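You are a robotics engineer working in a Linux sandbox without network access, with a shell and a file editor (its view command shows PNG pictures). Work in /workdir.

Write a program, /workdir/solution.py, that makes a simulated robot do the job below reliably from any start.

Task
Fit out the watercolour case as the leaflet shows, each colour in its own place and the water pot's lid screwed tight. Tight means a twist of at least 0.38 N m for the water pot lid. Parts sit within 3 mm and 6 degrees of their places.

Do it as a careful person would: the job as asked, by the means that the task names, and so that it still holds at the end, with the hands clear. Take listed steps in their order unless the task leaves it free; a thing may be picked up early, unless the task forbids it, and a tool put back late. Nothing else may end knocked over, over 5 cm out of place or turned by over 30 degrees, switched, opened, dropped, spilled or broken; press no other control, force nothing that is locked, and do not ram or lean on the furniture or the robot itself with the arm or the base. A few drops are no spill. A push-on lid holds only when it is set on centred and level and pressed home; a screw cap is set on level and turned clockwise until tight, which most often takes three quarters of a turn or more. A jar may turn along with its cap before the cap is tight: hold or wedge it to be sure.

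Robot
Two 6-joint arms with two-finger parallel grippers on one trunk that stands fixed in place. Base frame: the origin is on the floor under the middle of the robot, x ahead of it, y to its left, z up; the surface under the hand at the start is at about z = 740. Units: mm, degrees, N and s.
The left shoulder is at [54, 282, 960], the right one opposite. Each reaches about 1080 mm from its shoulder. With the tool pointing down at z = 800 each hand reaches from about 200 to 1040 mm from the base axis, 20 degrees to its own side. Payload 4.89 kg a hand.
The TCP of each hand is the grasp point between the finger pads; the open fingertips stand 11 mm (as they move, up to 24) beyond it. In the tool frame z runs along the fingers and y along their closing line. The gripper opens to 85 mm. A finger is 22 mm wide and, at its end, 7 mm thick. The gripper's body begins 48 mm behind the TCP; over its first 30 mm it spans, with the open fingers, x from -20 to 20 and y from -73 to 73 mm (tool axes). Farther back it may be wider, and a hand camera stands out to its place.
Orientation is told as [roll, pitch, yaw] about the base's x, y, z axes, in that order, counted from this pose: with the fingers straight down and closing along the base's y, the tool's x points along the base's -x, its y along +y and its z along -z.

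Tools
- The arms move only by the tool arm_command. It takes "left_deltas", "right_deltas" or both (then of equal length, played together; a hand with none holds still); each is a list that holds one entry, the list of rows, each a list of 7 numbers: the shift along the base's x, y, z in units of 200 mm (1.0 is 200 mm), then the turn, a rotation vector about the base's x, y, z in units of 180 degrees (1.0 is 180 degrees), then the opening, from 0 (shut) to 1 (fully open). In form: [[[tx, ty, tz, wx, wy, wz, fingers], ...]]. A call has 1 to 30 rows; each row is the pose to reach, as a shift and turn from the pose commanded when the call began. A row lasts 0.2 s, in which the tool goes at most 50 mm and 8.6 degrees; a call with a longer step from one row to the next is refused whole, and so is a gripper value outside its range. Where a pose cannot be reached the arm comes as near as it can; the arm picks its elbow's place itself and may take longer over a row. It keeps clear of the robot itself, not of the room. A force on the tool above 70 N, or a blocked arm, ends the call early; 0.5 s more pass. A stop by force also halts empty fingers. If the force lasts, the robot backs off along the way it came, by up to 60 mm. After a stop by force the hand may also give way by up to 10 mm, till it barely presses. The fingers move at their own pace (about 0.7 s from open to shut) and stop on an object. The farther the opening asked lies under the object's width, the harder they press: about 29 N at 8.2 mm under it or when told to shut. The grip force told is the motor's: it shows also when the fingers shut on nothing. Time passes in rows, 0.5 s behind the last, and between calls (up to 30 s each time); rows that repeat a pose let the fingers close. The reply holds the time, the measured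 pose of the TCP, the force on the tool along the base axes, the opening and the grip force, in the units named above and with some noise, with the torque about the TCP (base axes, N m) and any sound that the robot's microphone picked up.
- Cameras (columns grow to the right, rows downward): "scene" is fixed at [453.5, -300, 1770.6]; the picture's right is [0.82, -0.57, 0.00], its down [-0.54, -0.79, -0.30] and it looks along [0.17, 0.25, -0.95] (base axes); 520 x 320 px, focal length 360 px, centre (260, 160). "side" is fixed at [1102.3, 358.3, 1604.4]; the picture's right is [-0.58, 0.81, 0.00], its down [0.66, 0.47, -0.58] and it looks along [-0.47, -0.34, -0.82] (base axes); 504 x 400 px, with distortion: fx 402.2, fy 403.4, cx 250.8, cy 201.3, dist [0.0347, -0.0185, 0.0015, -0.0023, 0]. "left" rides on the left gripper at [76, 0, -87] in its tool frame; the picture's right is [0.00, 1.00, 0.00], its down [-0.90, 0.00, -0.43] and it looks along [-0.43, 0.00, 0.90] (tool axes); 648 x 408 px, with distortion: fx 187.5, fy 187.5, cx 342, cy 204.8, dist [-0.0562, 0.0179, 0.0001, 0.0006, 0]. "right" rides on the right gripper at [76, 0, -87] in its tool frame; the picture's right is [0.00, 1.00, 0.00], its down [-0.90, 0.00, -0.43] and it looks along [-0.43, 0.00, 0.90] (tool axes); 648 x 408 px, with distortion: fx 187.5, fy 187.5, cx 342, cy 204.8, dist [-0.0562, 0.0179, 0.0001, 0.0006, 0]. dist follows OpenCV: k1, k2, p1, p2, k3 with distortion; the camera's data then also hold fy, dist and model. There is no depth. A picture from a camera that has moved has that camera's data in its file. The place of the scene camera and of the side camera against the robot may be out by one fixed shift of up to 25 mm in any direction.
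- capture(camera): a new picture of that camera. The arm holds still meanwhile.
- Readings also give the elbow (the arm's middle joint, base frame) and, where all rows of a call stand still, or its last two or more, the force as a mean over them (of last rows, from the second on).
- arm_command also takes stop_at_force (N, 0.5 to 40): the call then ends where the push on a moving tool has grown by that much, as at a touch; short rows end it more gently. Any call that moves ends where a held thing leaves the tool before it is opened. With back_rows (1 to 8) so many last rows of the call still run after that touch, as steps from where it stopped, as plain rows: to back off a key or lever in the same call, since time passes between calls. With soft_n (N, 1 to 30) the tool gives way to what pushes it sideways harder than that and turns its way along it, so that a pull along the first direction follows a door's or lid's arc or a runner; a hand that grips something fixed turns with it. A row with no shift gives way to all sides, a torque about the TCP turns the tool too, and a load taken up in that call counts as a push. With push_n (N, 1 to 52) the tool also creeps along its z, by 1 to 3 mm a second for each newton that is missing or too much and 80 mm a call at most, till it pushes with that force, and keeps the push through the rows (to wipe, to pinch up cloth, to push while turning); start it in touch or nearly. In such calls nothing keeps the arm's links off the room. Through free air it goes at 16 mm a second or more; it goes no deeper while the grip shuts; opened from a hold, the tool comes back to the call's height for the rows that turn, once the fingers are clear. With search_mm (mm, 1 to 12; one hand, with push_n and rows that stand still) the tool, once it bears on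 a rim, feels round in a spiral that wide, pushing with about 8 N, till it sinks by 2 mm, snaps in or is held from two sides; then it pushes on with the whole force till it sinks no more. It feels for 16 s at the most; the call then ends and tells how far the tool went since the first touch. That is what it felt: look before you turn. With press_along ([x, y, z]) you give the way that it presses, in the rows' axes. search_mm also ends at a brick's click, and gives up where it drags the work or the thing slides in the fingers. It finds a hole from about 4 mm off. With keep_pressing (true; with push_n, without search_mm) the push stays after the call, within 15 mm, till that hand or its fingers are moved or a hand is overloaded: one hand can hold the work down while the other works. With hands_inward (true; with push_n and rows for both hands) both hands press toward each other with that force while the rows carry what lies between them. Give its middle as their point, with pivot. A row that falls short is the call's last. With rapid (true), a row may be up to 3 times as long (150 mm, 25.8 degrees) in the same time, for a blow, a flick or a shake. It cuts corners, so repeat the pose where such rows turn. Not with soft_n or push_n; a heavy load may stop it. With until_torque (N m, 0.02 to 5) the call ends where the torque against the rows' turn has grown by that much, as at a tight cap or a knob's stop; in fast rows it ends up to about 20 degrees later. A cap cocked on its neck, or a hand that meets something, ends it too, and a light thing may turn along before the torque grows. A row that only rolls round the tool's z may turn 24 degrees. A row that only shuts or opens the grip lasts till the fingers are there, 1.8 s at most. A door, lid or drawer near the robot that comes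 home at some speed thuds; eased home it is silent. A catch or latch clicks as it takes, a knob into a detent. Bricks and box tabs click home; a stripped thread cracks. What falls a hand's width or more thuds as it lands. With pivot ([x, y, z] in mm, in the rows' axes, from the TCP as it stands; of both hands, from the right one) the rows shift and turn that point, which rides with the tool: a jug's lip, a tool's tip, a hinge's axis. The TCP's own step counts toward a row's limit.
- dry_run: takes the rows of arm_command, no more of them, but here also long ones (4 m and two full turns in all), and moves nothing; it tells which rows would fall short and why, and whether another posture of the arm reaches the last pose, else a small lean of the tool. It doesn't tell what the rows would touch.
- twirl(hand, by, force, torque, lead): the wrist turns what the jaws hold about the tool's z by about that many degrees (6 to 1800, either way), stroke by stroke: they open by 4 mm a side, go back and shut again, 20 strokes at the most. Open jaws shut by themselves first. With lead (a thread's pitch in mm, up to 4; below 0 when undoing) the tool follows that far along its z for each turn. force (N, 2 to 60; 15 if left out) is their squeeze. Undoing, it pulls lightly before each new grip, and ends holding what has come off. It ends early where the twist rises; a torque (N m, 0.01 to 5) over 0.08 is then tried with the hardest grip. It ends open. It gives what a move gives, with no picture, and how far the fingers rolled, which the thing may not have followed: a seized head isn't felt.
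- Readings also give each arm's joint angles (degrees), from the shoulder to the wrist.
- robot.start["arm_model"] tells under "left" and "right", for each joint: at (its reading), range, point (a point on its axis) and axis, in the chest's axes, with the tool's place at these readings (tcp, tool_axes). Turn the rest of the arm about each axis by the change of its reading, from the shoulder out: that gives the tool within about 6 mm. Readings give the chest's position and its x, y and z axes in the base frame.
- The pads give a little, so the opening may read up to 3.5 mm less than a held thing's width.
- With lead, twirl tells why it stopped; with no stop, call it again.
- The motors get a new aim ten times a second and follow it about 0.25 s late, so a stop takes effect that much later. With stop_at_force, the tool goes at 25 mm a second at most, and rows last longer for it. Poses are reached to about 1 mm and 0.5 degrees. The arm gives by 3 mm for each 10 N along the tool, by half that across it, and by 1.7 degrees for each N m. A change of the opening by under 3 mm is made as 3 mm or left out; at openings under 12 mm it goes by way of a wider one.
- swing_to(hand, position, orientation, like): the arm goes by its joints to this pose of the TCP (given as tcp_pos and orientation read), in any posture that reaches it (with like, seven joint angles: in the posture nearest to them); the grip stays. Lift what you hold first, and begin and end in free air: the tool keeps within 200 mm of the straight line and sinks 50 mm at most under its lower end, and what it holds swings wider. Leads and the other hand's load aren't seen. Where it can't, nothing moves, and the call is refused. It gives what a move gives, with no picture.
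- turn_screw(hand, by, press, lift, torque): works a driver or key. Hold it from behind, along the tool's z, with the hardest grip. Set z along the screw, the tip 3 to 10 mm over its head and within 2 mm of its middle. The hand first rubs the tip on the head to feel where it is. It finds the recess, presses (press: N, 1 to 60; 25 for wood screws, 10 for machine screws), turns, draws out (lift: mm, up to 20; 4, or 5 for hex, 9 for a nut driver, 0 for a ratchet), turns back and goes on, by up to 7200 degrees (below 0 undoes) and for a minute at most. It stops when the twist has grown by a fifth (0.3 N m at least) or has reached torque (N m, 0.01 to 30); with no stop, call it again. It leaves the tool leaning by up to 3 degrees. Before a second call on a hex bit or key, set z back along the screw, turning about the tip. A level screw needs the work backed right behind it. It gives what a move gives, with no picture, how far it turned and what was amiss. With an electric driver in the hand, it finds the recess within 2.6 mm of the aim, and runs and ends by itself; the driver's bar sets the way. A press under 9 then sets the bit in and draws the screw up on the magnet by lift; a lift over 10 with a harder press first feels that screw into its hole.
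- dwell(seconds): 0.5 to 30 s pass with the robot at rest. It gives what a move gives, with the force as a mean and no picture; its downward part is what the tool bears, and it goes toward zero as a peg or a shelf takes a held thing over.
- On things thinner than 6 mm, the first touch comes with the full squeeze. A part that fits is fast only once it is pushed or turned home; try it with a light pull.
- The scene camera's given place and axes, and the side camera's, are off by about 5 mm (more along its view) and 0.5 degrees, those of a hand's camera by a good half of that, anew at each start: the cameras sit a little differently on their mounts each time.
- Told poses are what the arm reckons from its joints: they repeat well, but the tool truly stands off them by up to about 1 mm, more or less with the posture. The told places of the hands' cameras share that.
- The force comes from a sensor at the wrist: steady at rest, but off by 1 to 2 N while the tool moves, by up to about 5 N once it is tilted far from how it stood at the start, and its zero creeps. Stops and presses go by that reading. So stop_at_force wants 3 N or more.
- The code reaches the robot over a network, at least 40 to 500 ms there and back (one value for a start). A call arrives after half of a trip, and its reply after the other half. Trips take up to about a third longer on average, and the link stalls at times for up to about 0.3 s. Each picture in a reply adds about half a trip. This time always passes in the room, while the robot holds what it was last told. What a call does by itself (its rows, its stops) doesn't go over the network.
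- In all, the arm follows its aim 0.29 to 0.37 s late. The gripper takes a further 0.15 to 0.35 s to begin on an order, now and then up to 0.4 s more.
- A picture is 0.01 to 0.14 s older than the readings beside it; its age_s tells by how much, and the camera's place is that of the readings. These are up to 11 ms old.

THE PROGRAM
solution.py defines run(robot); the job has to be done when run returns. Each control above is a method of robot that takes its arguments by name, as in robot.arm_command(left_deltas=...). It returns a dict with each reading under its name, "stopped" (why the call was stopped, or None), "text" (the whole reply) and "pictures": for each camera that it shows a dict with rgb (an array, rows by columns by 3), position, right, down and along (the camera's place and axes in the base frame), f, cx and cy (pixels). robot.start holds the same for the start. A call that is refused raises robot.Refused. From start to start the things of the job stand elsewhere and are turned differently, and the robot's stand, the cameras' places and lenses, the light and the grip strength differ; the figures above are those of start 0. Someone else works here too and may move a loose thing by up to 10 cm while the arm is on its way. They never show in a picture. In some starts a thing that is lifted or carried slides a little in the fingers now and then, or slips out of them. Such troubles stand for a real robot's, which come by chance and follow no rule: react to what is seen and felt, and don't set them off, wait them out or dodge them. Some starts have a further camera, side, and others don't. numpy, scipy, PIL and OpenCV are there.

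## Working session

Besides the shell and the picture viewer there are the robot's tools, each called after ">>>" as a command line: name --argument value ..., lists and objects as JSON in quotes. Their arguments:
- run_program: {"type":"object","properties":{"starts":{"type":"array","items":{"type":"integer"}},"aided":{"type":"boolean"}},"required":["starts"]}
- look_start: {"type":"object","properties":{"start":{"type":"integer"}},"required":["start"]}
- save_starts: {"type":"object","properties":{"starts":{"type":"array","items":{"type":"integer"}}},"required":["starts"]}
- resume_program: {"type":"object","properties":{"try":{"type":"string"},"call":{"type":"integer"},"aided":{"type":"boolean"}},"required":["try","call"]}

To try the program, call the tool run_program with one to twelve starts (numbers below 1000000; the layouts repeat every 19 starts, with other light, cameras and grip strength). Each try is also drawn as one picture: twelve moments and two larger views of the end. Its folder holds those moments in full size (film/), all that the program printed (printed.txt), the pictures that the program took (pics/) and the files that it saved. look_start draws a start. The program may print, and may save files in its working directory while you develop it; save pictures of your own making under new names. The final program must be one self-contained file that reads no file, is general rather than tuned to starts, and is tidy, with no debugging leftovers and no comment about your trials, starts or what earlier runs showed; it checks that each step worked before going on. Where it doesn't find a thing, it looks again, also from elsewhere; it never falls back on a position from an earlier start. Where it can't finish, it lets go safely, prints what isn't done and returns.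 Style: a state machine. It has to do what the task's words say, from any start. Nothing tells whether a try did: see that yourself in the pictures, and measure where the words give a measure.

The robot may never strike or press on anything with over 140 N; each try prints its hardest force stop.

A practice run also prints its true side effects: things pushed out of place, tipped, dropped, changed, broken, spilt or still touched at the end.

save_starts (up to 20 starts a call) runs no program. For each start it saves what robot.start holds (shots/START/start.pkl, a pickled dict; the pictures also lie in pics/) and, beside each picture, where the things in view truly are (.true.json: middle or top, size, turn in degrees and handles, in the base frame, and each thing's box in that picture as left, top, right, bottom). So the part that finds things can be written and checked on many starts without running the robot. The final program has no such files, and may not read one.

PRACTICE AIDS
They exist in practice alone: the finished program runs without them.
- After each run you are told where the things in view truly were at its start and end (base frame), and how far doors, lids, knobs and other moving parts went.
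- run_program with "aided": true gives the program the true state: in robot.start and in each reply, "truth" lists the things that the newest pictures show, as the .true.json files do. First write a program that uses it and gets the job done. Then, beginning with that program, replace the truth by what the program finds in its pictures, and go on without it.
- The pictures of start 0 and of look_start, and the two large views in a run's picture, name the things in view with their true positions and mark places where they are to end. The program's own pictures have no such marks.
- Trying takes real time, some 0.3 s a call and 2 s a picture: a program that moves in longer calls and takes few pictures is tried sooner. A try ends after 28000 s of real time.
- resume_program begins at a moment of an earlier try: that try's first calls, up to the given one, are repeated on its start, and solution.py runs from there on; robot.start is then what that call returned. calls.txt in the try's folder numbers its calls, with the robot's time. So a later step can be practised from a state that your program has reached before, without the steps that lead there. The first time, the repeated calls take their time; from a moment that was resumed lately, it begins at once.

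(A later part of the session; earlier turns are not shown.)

```bash
cd /workdir && ls && wc -l src/*.py && cat src/1_head.py src/2_geom.py src/3_shapes.py
```

```text
M.py
base.py
cache
cal.pkl
cal0.pkl
cam.py
casegeo.pkl
casegeo.py
casegeo2.pkl
casegeo2.py
col.pkl
collect.py
dev.py
e1.py
e2.py
e3.py
e4.py
ex1.py
ex2.py
fit0.py
grid.py
lg.sh
lidtest.py
log.txt
mk.py
mos.py
o1.txt
o2.txt
objgeo.py
pics
prof.pkl
ref.pkl
runs
rv.py
s1.py
s10.py
s11.py
s12.py
s13.py
s14.py
s15.py
s16.py
s17.py
s18.py
s19.py
s2.py
s20.py
s21.py
s22.py
s23.py
s24.py
s25.py
s26.py
s27.py
s28.py
s3.py
s30.py
s31.py
s32.py
s33.py
s34.py
s35.py
s36.py
s37.py
s38.py
s39.py
s4.py
s40.py
s41.py
s42.py
s43.py
s44.py
s45.py
s46.py
s47.py
s5.py
s6.py
s7.py
s8.py
s9.py
shim.py
shots
show.py
solution.py
src
src_019
src_022
st1.pkl
st2.pkl
start0
sub.py
t0.py
t_cal.py
t_pan.py
t_plan.py
t_stat.py
t_sur2.py
t_survey.py
tr.py
v
   15 src/1_head.py
  191 src/2_geom.py
  211 src/3_shapes.py
  252 src/4_vision.py
  208 src/5_recognise.py
  287 src/6_scene.py
  140 src/7_arm.py
  216 src/8_plan.py
  467 src/9_job.py
 1987 total
"""Fits out the watercolour case in the order that its leaflet shows.

Units are mm, degrees and N. A pose is a 4 x 4 matrix in the robot's base frame.
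"""
import functools
import itertools
from collections import namedtuple

import cv2
import numpy as np
from scipy.ndimage import map_coordinates
from scipy.optimize import linear_sum_assignment
from scipy.spatial import ConvexHull
from scipy.spatial.transform import Rotation


# ---------------------------------------------------------------- geometry

X, Y, Z = np.eye(3)


def unit(v):
    v = np.asarray(v, float)
    return v / (np.linalg.norm(v, axis=-1, keepdims=True) + 1e-12)


def shift(*xyz):
    pose = np.eye(4)
    pose[:3, 3] = np.hstack(xyz)
    return pose


def turn(vector):
    pose = np.eye(4)
    pose[:3, :3] = Rotation.from_rotvec(vector, degrees=True).as_matrix()
    return pose


def spin(degrees):
    return turn(Z * degrees)


def spin_about(pose, degrees):
    """The pose, turned about the upright through its origin."""
    return put_at(spin(degrees) @ pose, place_of(pose))


def inverse(pose):
    return np.linalg.inv(pose)


def carry(pose, points):
    return np.asarray(points, float) @ pose[:3, :3].T + pose[:3, 3]


def place_of(pose):
    return pose[..., :3, 3]


def put_at(pose, position):
    pose = pose.copy()
    pose[:3, 3] = position
    return pose


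def turn_of(pose):
    return Rotation.from_matrix(pose[:3, :3]).as_rotvec(degrees=True)


def yaw_of(pose):
    return np.degrees(np.arctan2(pose[1, 0] - pose[0, 1], pose[0, 0] + pose[1, 1]))


def angle_between(a, b):
    return np.degrees(np.arccos(np.clip(unit(a) @ unit(b), -1, 1)))


def tilt_of(pose):
    return angle_between(pose[:3, 2], Z)


def angle_apart(a, b):
    return np.linalg.norm(turn_of(inverse(a) @ b))


def swing(a, b):
    """The shortest turn that takes direction a to direction b."""
    return turn(unit(np.cross(a, b)) * angle_between(a, b))


def midway(a, b):
    return put_at(a @ turn(turn_of(inverse(a) @ b) / 2), place_of(a + b) / 2)


def wrap(degrees, period=360):
    return (degrees + period / 2) % period - period / 2


def distance(a, b):
    """Horizontal distance of two poses."""
    return np.linalg.norm(a[:2, 3] - b[:2, 3])


def block(x0, x1, y0, y1, z0, z1):
    """A box as (pose of its middle, half sizes)."""
    low, high = np.array([x0, y0, z0], float), np.array([x1, y1, z1], float)
    return shift((low + high) / 2), np.abs(high - low) / 2


def moved(pose, blocks):
    return [(pose @ middle, half) for middle, half in blocks]


def corners(middle, half):
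    return carry(middle, np.array(list(itertools.product((-1, 1), repeat=3))) * half)


def skin(blocks, spacing):
    """Points on the faces of boxes."""
    points = []
    for middle, half in blocks:
        axes = [np.linspace(-1, 1, int(np.ceil(2 * h / spacing)) + 1) for h in half]
        grid = np.stack(np.meshgrid(*axes), -1).reshape(-1, 3)
        points.append(carry(middle, grid[np.abs(grid).max(1) == 1] * half))
    return np.vstack(points)


class Obstacles:
    """Boxes to keep clear of."""

    def __init__(self, blocks):
        self.middles = np.array([middle for middle, _ in blocks])
        self.halves = np.array([half for _, half in blocks])
        self.extents = np.einsum('nij,nj->ni', np.abs(self.middles[:, :3, :3]), self.halves)

    def gap(self, points, limit):
        """Least distance from the points to the boxes, up to a limit; below zero inside one."""
        points, places = np.atleast_2d(points), place_of(self.middles)
        apart = np.maximum(points.min(0) - places, places - points.max(0)) - self.extents
        near = apart.max(1) < limit
        out = np.abs((points - places[near, None]) @ self.middles[near, :3, :3]) - self.halves[near, None]
        away = np.linalg.norm(np.maximum(out, 0), axis=2) + np.minimum(out.max(2), 0)
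        return away.min(initial=limit)

    def clear(self, points, margin):
        return self.gap(points, margin) >= margin


def hidden(eye, points, blocks):
    """Which of the sight lines from the eye to the points pass through a box."""
    if not blocks or not len(points):
        return np.zeros(len(points), bool)
    middles = np.array([b[0] for b in blocks])
    halves = np.array([b[1] for b in blocks])[:, None]
    start = (eye - place_of(middles))[:, None] @ middles[:, :3, :3]
    way = (points - eye) @ middles[:, :3, :3] + 1e-9
    a, b = (-halves - start) / way, (halves - start) / way
    enter, leave = np.minimum(a, b).max(2), np.maximum(a, b).min(2)
    return ((enter < leave) & (enter < 1) & (leave > 0)).any(0)


# ---------------------------------------------------------------- the gripper

DOWN = turn(180 * Y)
CAMERA_AT = np.array([76.0, 0.0, -87.0])
FULL_OPENING = 85.0
HOUSING = [block(38, 102, -26, 26, -124, -74), block(-44, 44, -44, 44, -292, -150)]


def fingertip(width):
    """How far the fingertips stand beyond the TCP at this opening."""
    return 24.3 - 57.15 + np.sqrt(57.15 ** 2 - (width / 2 - 5.5) ** 2)


def finger_blocks(width):
    tip, y = fingertip(width), width / 2
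    return [block(-11, 11, s * y, s * (y + thickness), tip - back, tip - front)
            for s in (1, -1) for thickness, front, back in ((7, 0, 7), (13.5, 7, 41))]


def palm_blocks(width):
    tip, y, span = fingertip(width), width / 2, 62 + 0.13 * width
    return [block(-19, 19, s * (y + 1), s * (y + 34), tip - 60, tip - 41) for s in (1, -1)] \
        + [block(-20, 20, -span, span, -85, -40), block(-38, 38, -42, 42, -150, -72)]


@functools.lru_cache(maxsize=None)
def finger_points(opening, width):
    """Points on the fingers as they go from an opening to a width."""
    return skin(finger_blocks(opening) + finger_blocks(width), 4.0)


@functools.lru_cache(maxsize=None)
def palm_points(opening):
    """Points on the hand behind its fingers."""
    return skin(palm_blocks(opening) + HOUSING, 18.0)


@functools.lru_cache(maxsize=None)
def hand_points(opening):
    return np.vstack([skin(finger_blocks(opening), 12.0), palm_points(opening)])


def heading_of(tool):
    """The tool's yaw, once it is stood upright."""
    return yaw_of(swing(tool[:3, 2], -Z) @ tool @ DOWN)

# ---------------------------------------------------------------- shapes

def circle(radius, sides=24):
    angles = np.arange(sides) * 2 * np.pi / sides
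    return radius * np.c_[np.cos(angles), np.sin(angles)]


def rectangle(x, y):
    return np.array([[x, y], [-x, y], [-x, -y], [x, -y]], float)


def stack(*layers):
    """The corners of a convex body, from (outline, height) pairs."""
    return np.vstack([np.c_[outline, np.full(len(outline), z)] for outline, z in layers])


def ridges(vertices, spacing, most=80):
    """Samples on the edges of a convex piece: point, tangent and both faces' normals."""
    hull = ConvexHull(vertices)
    samples = []
    for a, neighbours in enumerate(hull.neighbors):
        for k, b in enumerate(neighbours):
            n1, n2 = hull.equations[[a, b], :3]
            if a < b and n1 @ n2 < 0.9999:
                p, q = vertices[np.delete(hull.simplices[a], k)]
                count = np.clip(round(np.linalg.norm(q - p) / spacing), 1, most)
                samples += [[p + (q - p) * (i + 0.5) / count, unit(np.cross(n1, n2)), n1, n2]
                            for i in range(count)]
    return np.array(samples)


def decal(outline, z, spacing):
    """Samples round a dark patch on a top face; the outline runs anticlockwise."""
    samples = []
    for p, q in zip(outline, np.roll(outline, -1, 0)):
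        count = max(1, round(np.linalg.norm(q - p) / spacing))
        samples += [[[*(p + (q - p) * (i + 0.5) / count), z], [*unit(p - q), 0], Z, Z]
                    for i in range(count)]
    return np.array(samples)


class Shape:
    """The edges that a part shows, and the tint that sets it off from what lies round it."""

    def __init__(self, tint, solid, patches=(), shading=0.0, blocks=()):
        samples = np.vstack([solid, *patches])
        self.tint, self.shading, self.blocks = tint, shading, list(blocks)
        self.points, self.tangents = samples[:, 0], samples[:, 1]
        self.normals = samples[:, 2:].swapaxes(0, 1)
        self.values = np.ones((2, len(samples)))
        self.values[1, len(solid):] = 0

    def steps(self, poses, eye, every=1):
        """For each pose and sample the expected step in tint across the edge; 0 if unseen."""
        local = np.einsum('hji,hj->hi', poses[:, :3, :3], eye - place_of(poses))
        grazing = 0.06 * np.linalg.norm(local, axis=1, keepdims=True)
        seen = []
        for normals, values in zip(self.normals[:, ::every], self.values[:, ::every]):
            facing = local @ normals.T - (self.points[::every] * normals).sum(1) > grazing
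            seen.append(facing * values * (1 + self.shading * poses[:, 2, :3] @ normals.T))
        step = seen[0] - seen[1]
        return np.sign(step) * (np.abs(step) > 0.25)


def box_edges(*profile):
    """The edges of a box-like body, from (half length, half width, height) triples."""
    return ridges(stack(*((rectangle(x, y), z) for x, y, z in profile)), 3.0, 18)


def round_edges(*profile):
    """The edges of a round body, from (radius, height) pairs."""
    return ridges(stack(*((circle(radius), z) for radius, z in profile)), 4.0)


# ---------------------------------------------------------------- the kit and its leaflet

# The case's frame: origin in the middle of its underside, x to its back, y to its left.
FLOOR = 8.0
RAIL_ROWS, RAIL_Y, CELL_PITCH = (45.0, -16.0), 55.5, 26.0
SPONGE_AT, DISH_AT, RING_AT = (46.0, -56.3), (-17.0, -88.2), (46.0, -114.2)
FORK_X, FORK_YS = -64.0, (-20.0, 60.0)
CASE_WALLS = [wall for s in (1, -1) for wall in (block(s * 84.4, s * 92, -153, 153, 0, 18),
                                                 block(-92, 92, s * 145.1, s * 153, 0, 18))]


def case_blocks():
    blocks = list(CASE_WALLS)
    for s in (1, -1):
        for x in RAIL_ROWS:
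            y = RAIL_Y + s * 80.9
            blocks.append(block(x - 22.8, x + 22.8, y, y + s * 3.7, FLOOR, 13))
            blocks += [block(x + q * 19.15, x + q * 22.85, y, y - s * 14.6, FLOOR, 13) for q in (1, -1)]
        for (x, y), a, b in ((SPONGE_AT, 20.75, 13.7), (DISH_AT, 20.75, 26.75)):
            blocks += [block(x + s * a, x + s * (a + 2.8), y - b - 2.8, y + b + 2.8, FLOOR, 12),
                       block(x - a - 2.8, x + a + 2.8, y + s * b, y + s * (b + 2.8), FLOOR, 12)]
        blocks += [block(FORK_X + s * 6, FORK_X + s * 10, y - 4, y + 4, FLOOR, 22) for y in FORK_YS]
    blocks += [block(FORK_X - 10, FORK_X + 10, y - 4, y + 4, FLOOR, 14) for y in FORK_YS]
    for k in range(16):
        blocks += moved(shift(RING_AT, 0) @ spin(22.5 * k), [block(19.8, 23.5, -4.6, 4.6, FLOOR, 15)])
    return blocks


def case_shape():
    blocks = case_blocks()
    samples = np.vstack([ridges(corners(*b), 4.0) for b in blocks])
    samples[:, 0, 2] = np.maximum(samples[:, 0, 2], FLOOR) + 0.8
    inside = (np.abs(samples[:, 0, 0]) < 85) & (np.abs(samples[:, 0, 1]) < 146)
    return Shape('wood', samples[inside], blocks=blocks)


CASE = case_shape()
CASE_OUTLINE = block(-92, 92, -153, 153, 0, 60)
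CASE_FLOOR = block(-92, 92, -153, 153, 0, FLOOR)

# The work station, in the frame of the case as it stands on its mat at first.
MAT_HEIGHT, MAT_THICKNESS, REST_HEIGHT = 749.0, 9.0, 8.7
TABLE = block(-202, 230, -535, 535, -50, -MAT_THICKNESS)
MAT = block(-174, 105, -431, 431, -MAT_THICKNESS, 0)
LEAFLET_STAND = moved(shift(118.5, 0, 1) @ turn(20 * Y), [block(0, 80, -262, 158, -12, 310)]) \
    + [block(108, 130, -262, 158, -MAT_THICKNESS, 4), block(130, 300, -262, 158, -MAT_THICKNESS, 30)]
TUB = block(119, 300, 216, 502, -MAT_THICKNESS, 64)
BRUSH_REST = [block(-154, -133, y - 4, y + 4, 0, 22) for y in (-30, 49)]
FURNITURE = LEAFLET_STAND + [TUB] + BRUSH_REST


# Hues: ranges of green to red, of blue to red and of blue itself, as logarithms and against the mat's.
ANY = (-9, 9)
ANY_HUE = (ANY, ANY, ANY)
GREY, WHITE = ((-0.05, 0.5), (0.1, 0.9), ANY), ((-0.05, 0.5), (0.1, 0.9), (0.25, 9))
BLUE, YELLOW, RED = ((0.2, 9), (0.55, 9), ANY), ((-0.3, 0.3), (-9, -0.2), ANY), ((-9, -0.35), (-9, 0.1), ANY)


class Kind:
    """A sort of part. Its origin is in its middle, z points up and the fingers close along y.

    depth: how far beyond its middle the fingertips go. offsets: where along x it may be held.
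    leans: how far the tool may lean on it while it is seated. turns: the yaws that seat it alike,
    or for a round part the tool's headings. squeeze: how far under its width the jaws are sent,
    give: how far under it they may then stand. rim: from what height over its seat on it is caught.
    """

    def __init__(self, size, shape, hues, depth, offsets=(0,), leans=15, turns=(0, 180), squeeze=10,
                 give=4.5, rim=2.5, is_round=False, body=None):
        self.size, self.shape, self.hues = np.array(size, float), shape, hues
        self.depth, self.offsets, self.leans, self.turns = depth, offsets, leans, turns
        self.squeeze, self.give, self.rim, self.is_round = squeeze, give, rim, is_round
        half = self.size / 2
        if is_round:
            self.body = [(spin(yaw), half * [1, 0.58, 1]) for yaw in (0, 60, 120)]
        else:
            self.body = [body or (np.eye(4), half)]

    def height(self, poses):
        """How far the middle lies above the lowest point in these attitudes."""
        up = np.abs(poses[..., 2, :3])
        if self.is_round:
            return (np.hypot(up[..., 0], up[..., 1]) * self.size[0] + up[..., 2] * self.size[2]) / 2
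        return up @ self.size / 2


PAN_EDGES = box_edges((9.7, 15.2, -4.5), (9.7, 15.2, 6))
PAINTED_PAN = Shape('white', PAN_EDGES, [decal(rectangle(7.8, 13.3), 6.2, 3.0)], shading=0.7)
POT_EDGES = round_edges((18, -21), (19.3, -18.5), (19.3, 4), (16.3, 21))
SHUT_POT_EDGES = round_edges((18, -22.5), (19.3, -20), (20.3, 9.5), (20.3, 22))
HANDLE_EDGES = ridges(stack((circle(3, 12), -62), (circle(5, 12), -35), (circle(5, 12), 62))[:, [2, 0, 1]], 4.0)
ANY_HEADING = (0, 30, -30, 60, -60, 90, -90)

RAIL = Kind((161, 37, 8), Shape('grey', box_edges((80.5, 18.5, 1), (80.5, 18.5, 2.5), (78, 17, 5))), GREY, 2.0,
            offsets=(0, 20, -20, 40, -40, 55, -55))
PAN = Kind((19, 30, 14), Shape('white', PAN_EDGES, shading=0.7), ANY_HUE, 0.5, leans=5)
SPONGE = Kind((40, 26, 20), Shape('yellow', box_edges((19.3, 12.3, -9), (19.7, 13, 9.5))), YELLOW, 3.0, give=9.5)
DISH = Kind((52, 40, 15), Shape('white', box_edges((24, 18, -7.5), (26, 20, 7.5)), shading=0.7), WHITE, 1.5,
            offsets=(0, 10, -10))
POT = Kind((38.6, 38.6, 42), Shape('cool', POT_EDGES, [decal(circle(13.3), 21, 4.0)]), GREY, 7.0,
           turns=ANY_HEADING, rim=4.5, is_round=True)
LID = Kind((40.6, 40.6, 13), Shape('cool', round_edges((19.8, -6.5), (20.3, 6))), BLUE, 3.5,
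           leans=0, turns=(110, 90), is_round=True)
SHUT_POT = Kind((40.6, 40.6, 45), Shape('cool', SHUT_POT_EDGES), BLUE, -15.0,
                leans=0, turns=ANY_HEADING, give=6.0, rim=4.0, is_round=True)
BRUSH = Kind((124, 10, 10), Shape('red', HANDLE_EDGES), RED, 4.0, offsets=(12, 0, 24), turns=(0,),
             body=block(-62, 112, -5, 5, -5, 5))

# The paints in the leaflet's order, each with its colour as a multiple of the mat's.
PAINTS = {'white': (1.56, 1.86, 2.29), 'yellow': (1.75, 1.69, 0.56), 'orange': (1.76, 1.00, 0.54),
          'red': (1.38, 0.41, 0.48), 'pink': (1.61, 1.05, 1.76), 'purple': (0.87, 0.57, 1.61),
          'blue': (0.41, 0.63, 1.94), 'teal': (0.37, 1.36, 1.70), 'green': (0.53, 1.19, 0.57),
          'beige': (1.49, 1.43, 1.16), 'brown': (0.92, 0.68, 0.60), 'black': (0.40, 0.43, 0.53)}
SHADED_WHITE = (1.5, 1.62, 1.85)
PALE = [list(PAINTS).index(colour) for colour in ('white', 'beige')]
BLANK_COSTS = np.array([0.0] + [1.0] * (len(PAINTS) - 1))

Step = namedtuple('Step', 'name kind seat')


def leaflet():
    """The parts in the order of the leaflet, each with its pose in the case."""
    steps = [Step(f'{row} rail', RAIL, shift(x, RAIL_Y, FLOOR + 4) @ spin(90))
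             for row, x in zip(('back', 'front'), RAIL_ROWS)]
    for number, colour in enumerate(PAINTS):
        cell = RAIL_ROWS[number // 6], RAIL_Y + (2.5 - number % 6) * CELL_PITCH
        steps.append(Step(f'{colour} pan', PAN, shift(cell, FLOOR + 10) @ spin(90)))
    return steps + [Step('sponge', SPONGE, shift(SPONGE_AT, FLOOR + 10)),
                    Step('dish', DISH, shift(DISH_AT, FLOOR + 7.5) @ spin(90)),
                    Step('water pot', POT, shift(RING_AT, FLOOR + 21)),
                    Step('lid', LID, shift(RING_AT, FLOOR + 48.5)),
                    Step('brush', BRUSH, shift(FORK_X, 32.3, 19) @ spin(-90))]


LEAFLET = leaflet()
SHUT_POT_STEP = Step('shut water pot', SHUT_POT, shift(RING_AT, FLOOR + SHUT_POT.size[2] / 2))
```

```bash
cd /workdir && cat src/8_plan.py
```

```text
# ---------------------------------------------------------------- planning

Grip = namedtuple('Grip', 'pose width opening')
Plan = namedtuple('Plan', 'arm grip target seats')
HOVER, RELEASE_GAP, STEEPEST = 45.0, 7.0, 60.0


@functools.lru_cache(maxsize=None)
def handholds(kind, seating):
    """The ways to hold a kind: the tool's poses in its frame, the widths, and how much each is disliked."""
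    is_long = kind.size[0] > 100
    sides = [spin(yaw) for yaw in range(0, 360, 15 if kind.is_round else 180 if seating or is_long else 90)]
    if kind is PAN and not seating:
        sides += [turn(90 * X), turn(-90 * X)]
    most = kind.leans if seating or is_long else 180
    depth = POT.depth if kind is SHUT_POT and not seating else kind.depth
    found = []
    for side, lean, offset, ease in itertools.product(sides, range(-most, most + 1, 5), kind.offsets, (0, 1.5, 3)):
        across = np.abs(side[:3, 1]).argmax()
        width = kind.size[across]
        if offset == kind.offsets[0] or across == 1:
            pose = shift(offset * X) @ side @ turn(lean * Y) @ DOWN @ shift((depth - ease - fingertip(width)) * Z)
            found.append((pose, width, 1.5 * ease + 0.04 * abs(offset - kind.offsets[0]) + 0.2 * abs(lean) * seating
                          + 9 * (across == 2)))
    return tuple(np.array(column) for column in zip(*found))


def rolled(grip, degrees):
    """A part's attitude when rolled from upright about the closing line; if held by top and bottom, about its y."""
    closing = grip.pose[:3, 1]
    return turn(degrees * (closing if abs(closing[2]) < 0.5 else Y))


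class Planner:
    """Works out how to take a part and where to put it: into its seat, or down again in a better way."""

    def __init__(self, scene, arms, part):
        self.scene, self.arms, self.part, self.kind = scene, arms, part, part.kind
        self.obstacles = scene.obstacles(but=part)

    def allows(self, arm, tool, opening, width):
        return (arm.reaches(tool) and self.obstacles.clear(carry(tool, finger_points(opening, width)), 1.0)
                and self.obstacles.clear(carry(tool, palm_points(opening)), 4.0)
                and self.obstacles.clear(arm.wrist(place_of(tool), tool[:3, 2])[0], 62))

    def can_take(self, arm, grip, pose):
        tools = (pose @ grip.pose @ shift(-back * Z) for back in (0, 15, HOVER))
        return all(self.allows(arm, tool, grip.opening, grip.width) for tool in tools)

    def can_put(self, arm, grip, target):
        tool = target @ grip.pose
        return arm.reaches(shift(25 * Z) @ tool) and self.allows(arm, tool, grip.width + RELEASE_GAP, grip.width)

    def grips(self, pose, seating):
        """Yields arms and grips for the part at this pose, the handiest first; obstacles are not heeded."""
        poses, widths, costs = handholds(self.kind, seating)
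        tools = pose @ poses
        tilts = np.degrees(np.arccos(np.clip(-tools[:, 2, 2], -1, 1)))
        leans = np.degrees(np.arccos(np.clip(-poses[:, 2, 2], -1, 1)))
        costs = costs + 0.05 * tilts + 0.04 * np.abs(leans) + 6 * np.abs(tools[:, 2, 1])
        for miss in self.part.misses:
            costs = costs + 2 * (np.abs(tools - miss)[:, :3].max(1) < [0.1, 0.1, 0.1, 2]).all(1)
        options = []
        for arm in self.arms:
            turning = 3 - np.einsum('ij,nij->n', arm.aim[:3, :3], tools[:, :3, :3])
            effort = costs + 0.5 * np.sqrt(np.abs(turning)) + distance(arm.aim, pose) / 300
            options += [(effort[i] + tight, arm, Grip(poses[i], widths[i], widths[i] + gap))
                        for i in np.flatnonzero(tilts <= STEEPEST + 0.5) if arm.reaches(tools[i])
                        for gap, tight in ((14, 0), (9, 1), (6, 3))]
        for _, arm, grip in sorted(options, key=lambda option: option[0]):
            yield arm, grip

    def seat_for(self, arm, grip):
        """The pose in its seat to which this arm can bring the part, or None."""
        seat, kind = self.scene.seat(self.part), self.kind
        to_be_turned = kind in (LID, SHUT_POT) and not self.part.is_tight
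        if to_be_turned and arm.name != 'right' or angle_between(grip.pose[:3, 2], -Z) > kind.leans + 8:
            return None
        targets = [seat @ spin(yaw - kind.is_round * heading_of(grip.pose)) for yaw in kind.turns]
        if not kind.is_round:
            targets.sort(key=lambda target: abs(arm.roll(target @ grip.pose) - 0.5 * arm.roll(arm.aim)))
        return next((target for target in targets if self.can_put(arm, grip, target)), None)

    def direct(self, pose):
        for arm, grip in self.grips(pose, True):
            target = self.seat_for(arm, grip)
            if target is not None and self.can_take(arm, grip, pose):
                return Plan(arm, grip, target, True)
        return None

    def spots(self):
        """Free places on the mat, the handiest first."""
        standing, seat = Obstacles(self.scene.standing(but=self.part)), self.scene.seat(self.part)
        places = [self.scene.station @ shift(x, y, 0) for x in range(-135, 60, 25) for y in range(-385, 386, 22)]
        rooms = np.array([standing.gap(place_of(place) + 7 * Z, 65) for place in places])
        ways = np.array([distance(place, seat) + distance(place, self.part.pose) for place in places])
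        spots = []
        for i in np.argsort(0.04 * ways - rooms):
            if rooms[i] > 33 and all(distance(places[i], spot) > 45 for spot in spots):
                spots.append(places[i])
        return spots

    def rests(self, arm, grip, roll):
        """Yields ways to lay the part down, rolled so far from upright: where it is let go, and how it then lies."""
        floor = Obstacles([block(-900, 900, -900, 900, -900, 0)])
        for amiss in (0, 10, -10) + (20, -20) * (roll == 0 and self.kind is PAN):
            held, lying = (shift(self.kind.height(a) * Z) @ a for a in (rolled(grip, roll + amiss), rolled(grip, roll)))
            points = carry(held @ grip.pose, np.vstack([finger_points(grip.width + RELEASE_GAP, grip.width),
                                                        palm_points(grip.width + RELEASE_GAP)]))
            if angle_between((held @ grip.pose)[:3, 2], -Z) > STEEPEST + 0.5 or not floor.clear(points, 1.0):
                continue
            for spot in self.spots:
                frames = sorted((spot @ spin(yaw) for yaw in range(0, 360, 30)),
                                key=lambda frame: abs(arm.roll(frame @ held @ grip.pose)))
                fitting = (frame for frame in frames
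                           if self.can_put(arm, grip, frame @ held) and self.lies_free(frame @ lying))
                for frame in itertools.islice(fitting, 2):
                    yield frame @ held, frame @ lying

    def lies_free(self, pose):
        points = carry(shift(12 * Z) @ pose, skin(self.kind.body, 12.0))
        over_mat = Obstacles(moved(self.scene.station @ shift(0, 0, 20), [(MAT[0], MAT[1] + [-8, -8, 100])]))
        return self.obstacles.clear(points, 6) and not any(over_mat.clear(point, 0.1) for point in points[::3])

    def leads_on(self, pose, rolls):
        """Whether the part can be dealt with from this pose, with so many more re-layings."""
        if tilt_of(pose) > 45:
            return rolls > 0 and self.detour(pose, rolls - 1) is not None
        return self.direct(pose) is not None and not (self.part.is_doubtful() and not self.peeps(pose))

    def rest_for(self, arm, grip, rolls, options=(0,)):
        for roll in options:
            for held, lying in itertools.islice(self.rests(arm, grip, roll), 30 if roll == 0 else 3):
                if self.leads_on(lying, rolls):
                    return held
        return None

    def detour(self, pose, rolls=2):
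        """A plan to lay the part down again: upright if that can be done, else on the way to it."""
        for options in ((0,), (90, -90), (180,))[:rolls + 1]:
            takes = ((arm, grip) for arm, grip in self.grips(pose, False)
                     if any(angle_between((rolled(grip, roll) @ grip.pose)[:3, 2], -Z) < STEEPEST + 20
                            for roll in options) and self.can_take(arm, grip, pose))
            for arm, grip in itertools.islice(takes, 60):
                target = self.rest_for(arm, grip, rolls, options)
                if target is not None:
                    return Plan(arm, grip, target, False)
        return None

    def peeps(self, pan):
        """For each free side of a flat pan, an arm and a pose from which its camera sees the rim from close by."""
        options = []
        for yaw in yaw_of(pan if pan[2, 2] > 0 else pan @ DOWN) + np.arange(0, 360, 90):
            tool = shift(place_of(pan)) @ spin(yaw) @ shift(-45, 0, 58) @ turn(-45 * Y) @ DOWN @ shift(-CAMERA_AT)
            arms = [arm for arm in self.arms if arm.reaches(tool) and arm.room(tool, self.obstacles, 8) >= 8]
            if arms:
                options.append((min(arms, key=lambda arm: distance(arm.aim, pan)), tool))
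        return sorted(options, key=lambda option: distance(option[0].aim, pan) + abs(option[0].roll(option[1])))


def route(arm, goal, ground, obstacles, load):
    """Corners of a free way to a goal: short hops go straight, all else passes over the tallest part."""
    def raised(tool, height, back):
        lowest = carry(tool, np.vstack([hand_points(round(arm.opening)), np.reshape(load, (-1, 3))]))[:, 2].min()
        return arm.drawn_in(shift(-back, 0, max(0, ground + height - lowest)) @ tool)

    start = arm.aim
    margin = 0.8 * min(arm.room(tool, obstacles, 15, load) for tool in (start, goal)) - 0.3
    ways = [[goal]] * int(distance(start, goal) < 30 and angle_apart(start, goal) < 30)
    for height, back in ((50, 0), (70, 0), (100, 0), (100, 70), (150, 140), (220, 220)):
        ways.append([raised(start, height, 0), raised(start, height, back),
                     raised(goal, height, back), raised(goal, height, 0), goal])
    for way in ways:
        way = [b for a, b in zip([start] + way, way) if not np.allclose(a, b, atol=1e-3)] or [goal]
        poses = (pose for a, b in zip([start] + way, way) for pose in arm.line(a, b, 20))
        if all(arm.reaches(pose, 6) and arm.room(pose, obstacles, 15, load) >= margin for pose in poses):
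            return way
    raise Setback(f'the {arm.name} arm has no free way')


def vantage(arm, point, height, obstacles):
    """A pose from which the arm's camera looks down on a point from about this height, or None."""
    for back, up in itertools.product(range(20, 300, 30), (0, 40)):
        lean = max(0, np.degrees(np.arctan2(back, height + up)) - 15)
        tool = shift(point + [-back, 0, height + up]) @ turn(-lean * Y) @ DOWN @ shift(-CAMERA_AT)
        if arm.reaches(tool) and arm.room(tool, obstacles, 25) >= 25:
            return tool
    return None


def side_views(arm, hover, obstacles):
    """Free poses beside a hovering one, from which the camera sees the same place from another angle."""
    shifts = ((-95, 35), (-95, -35), (0, 75), (0, -75), (50, 0))
    tools = [shift(20 * Z) @ hover @ shift(x, y, 0) for x, y in shifts] + [shift(-60, 0, 40) @ hover]
    return [tool for tool in map(arm.drawn_in, tools) if arm.reaches(tool) and arm.room(tool, obstacles, 15) >= 15]


Clamp = namedtuple('Clamp', 'pot holder headings')


def plan_clamp(planner, left, right, grip):
    """Where the right hand can hold the pot out by its lid for the left to take it, and the stroke it then has."""
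    for spot, height, heading in itertools.product(planner.spots, (62, 81), (-25, -35, -45, -55, -15)):
        foot = shift(place_of(spot) + height * Z) @ spin(heading)
        pot = foot @ shift(SHUT_POT.size[2] / 2 * Z)
        holder = foot @ shift(8, 0, 18) @ turn(-65 * Y) @ DOWN @ shift(11, 0, -fingertip(36))
        turners = {yaw: put_at(spin(heading + yaw) @ DOWN, place_of(pot @ grip.pose)) for yaw in range(225, 134, -10)}
        headings = [heading + yaw for yaw, tool in turners.items()
                    if right.reaches(tool) and right.roll(tool) > 0 and right.room(tool, planner.obstacles, 8) >= 8]
        if len(headings) > 7 and all(left.reaches(tool) and left.room(tool, planner.obstacles, 8) >= 8
                                     for tool in (holder, holder @ shift(-100 * Z))):
            return Clamp(pot, holder, (headings[0], headings[-1]))
    return None
```

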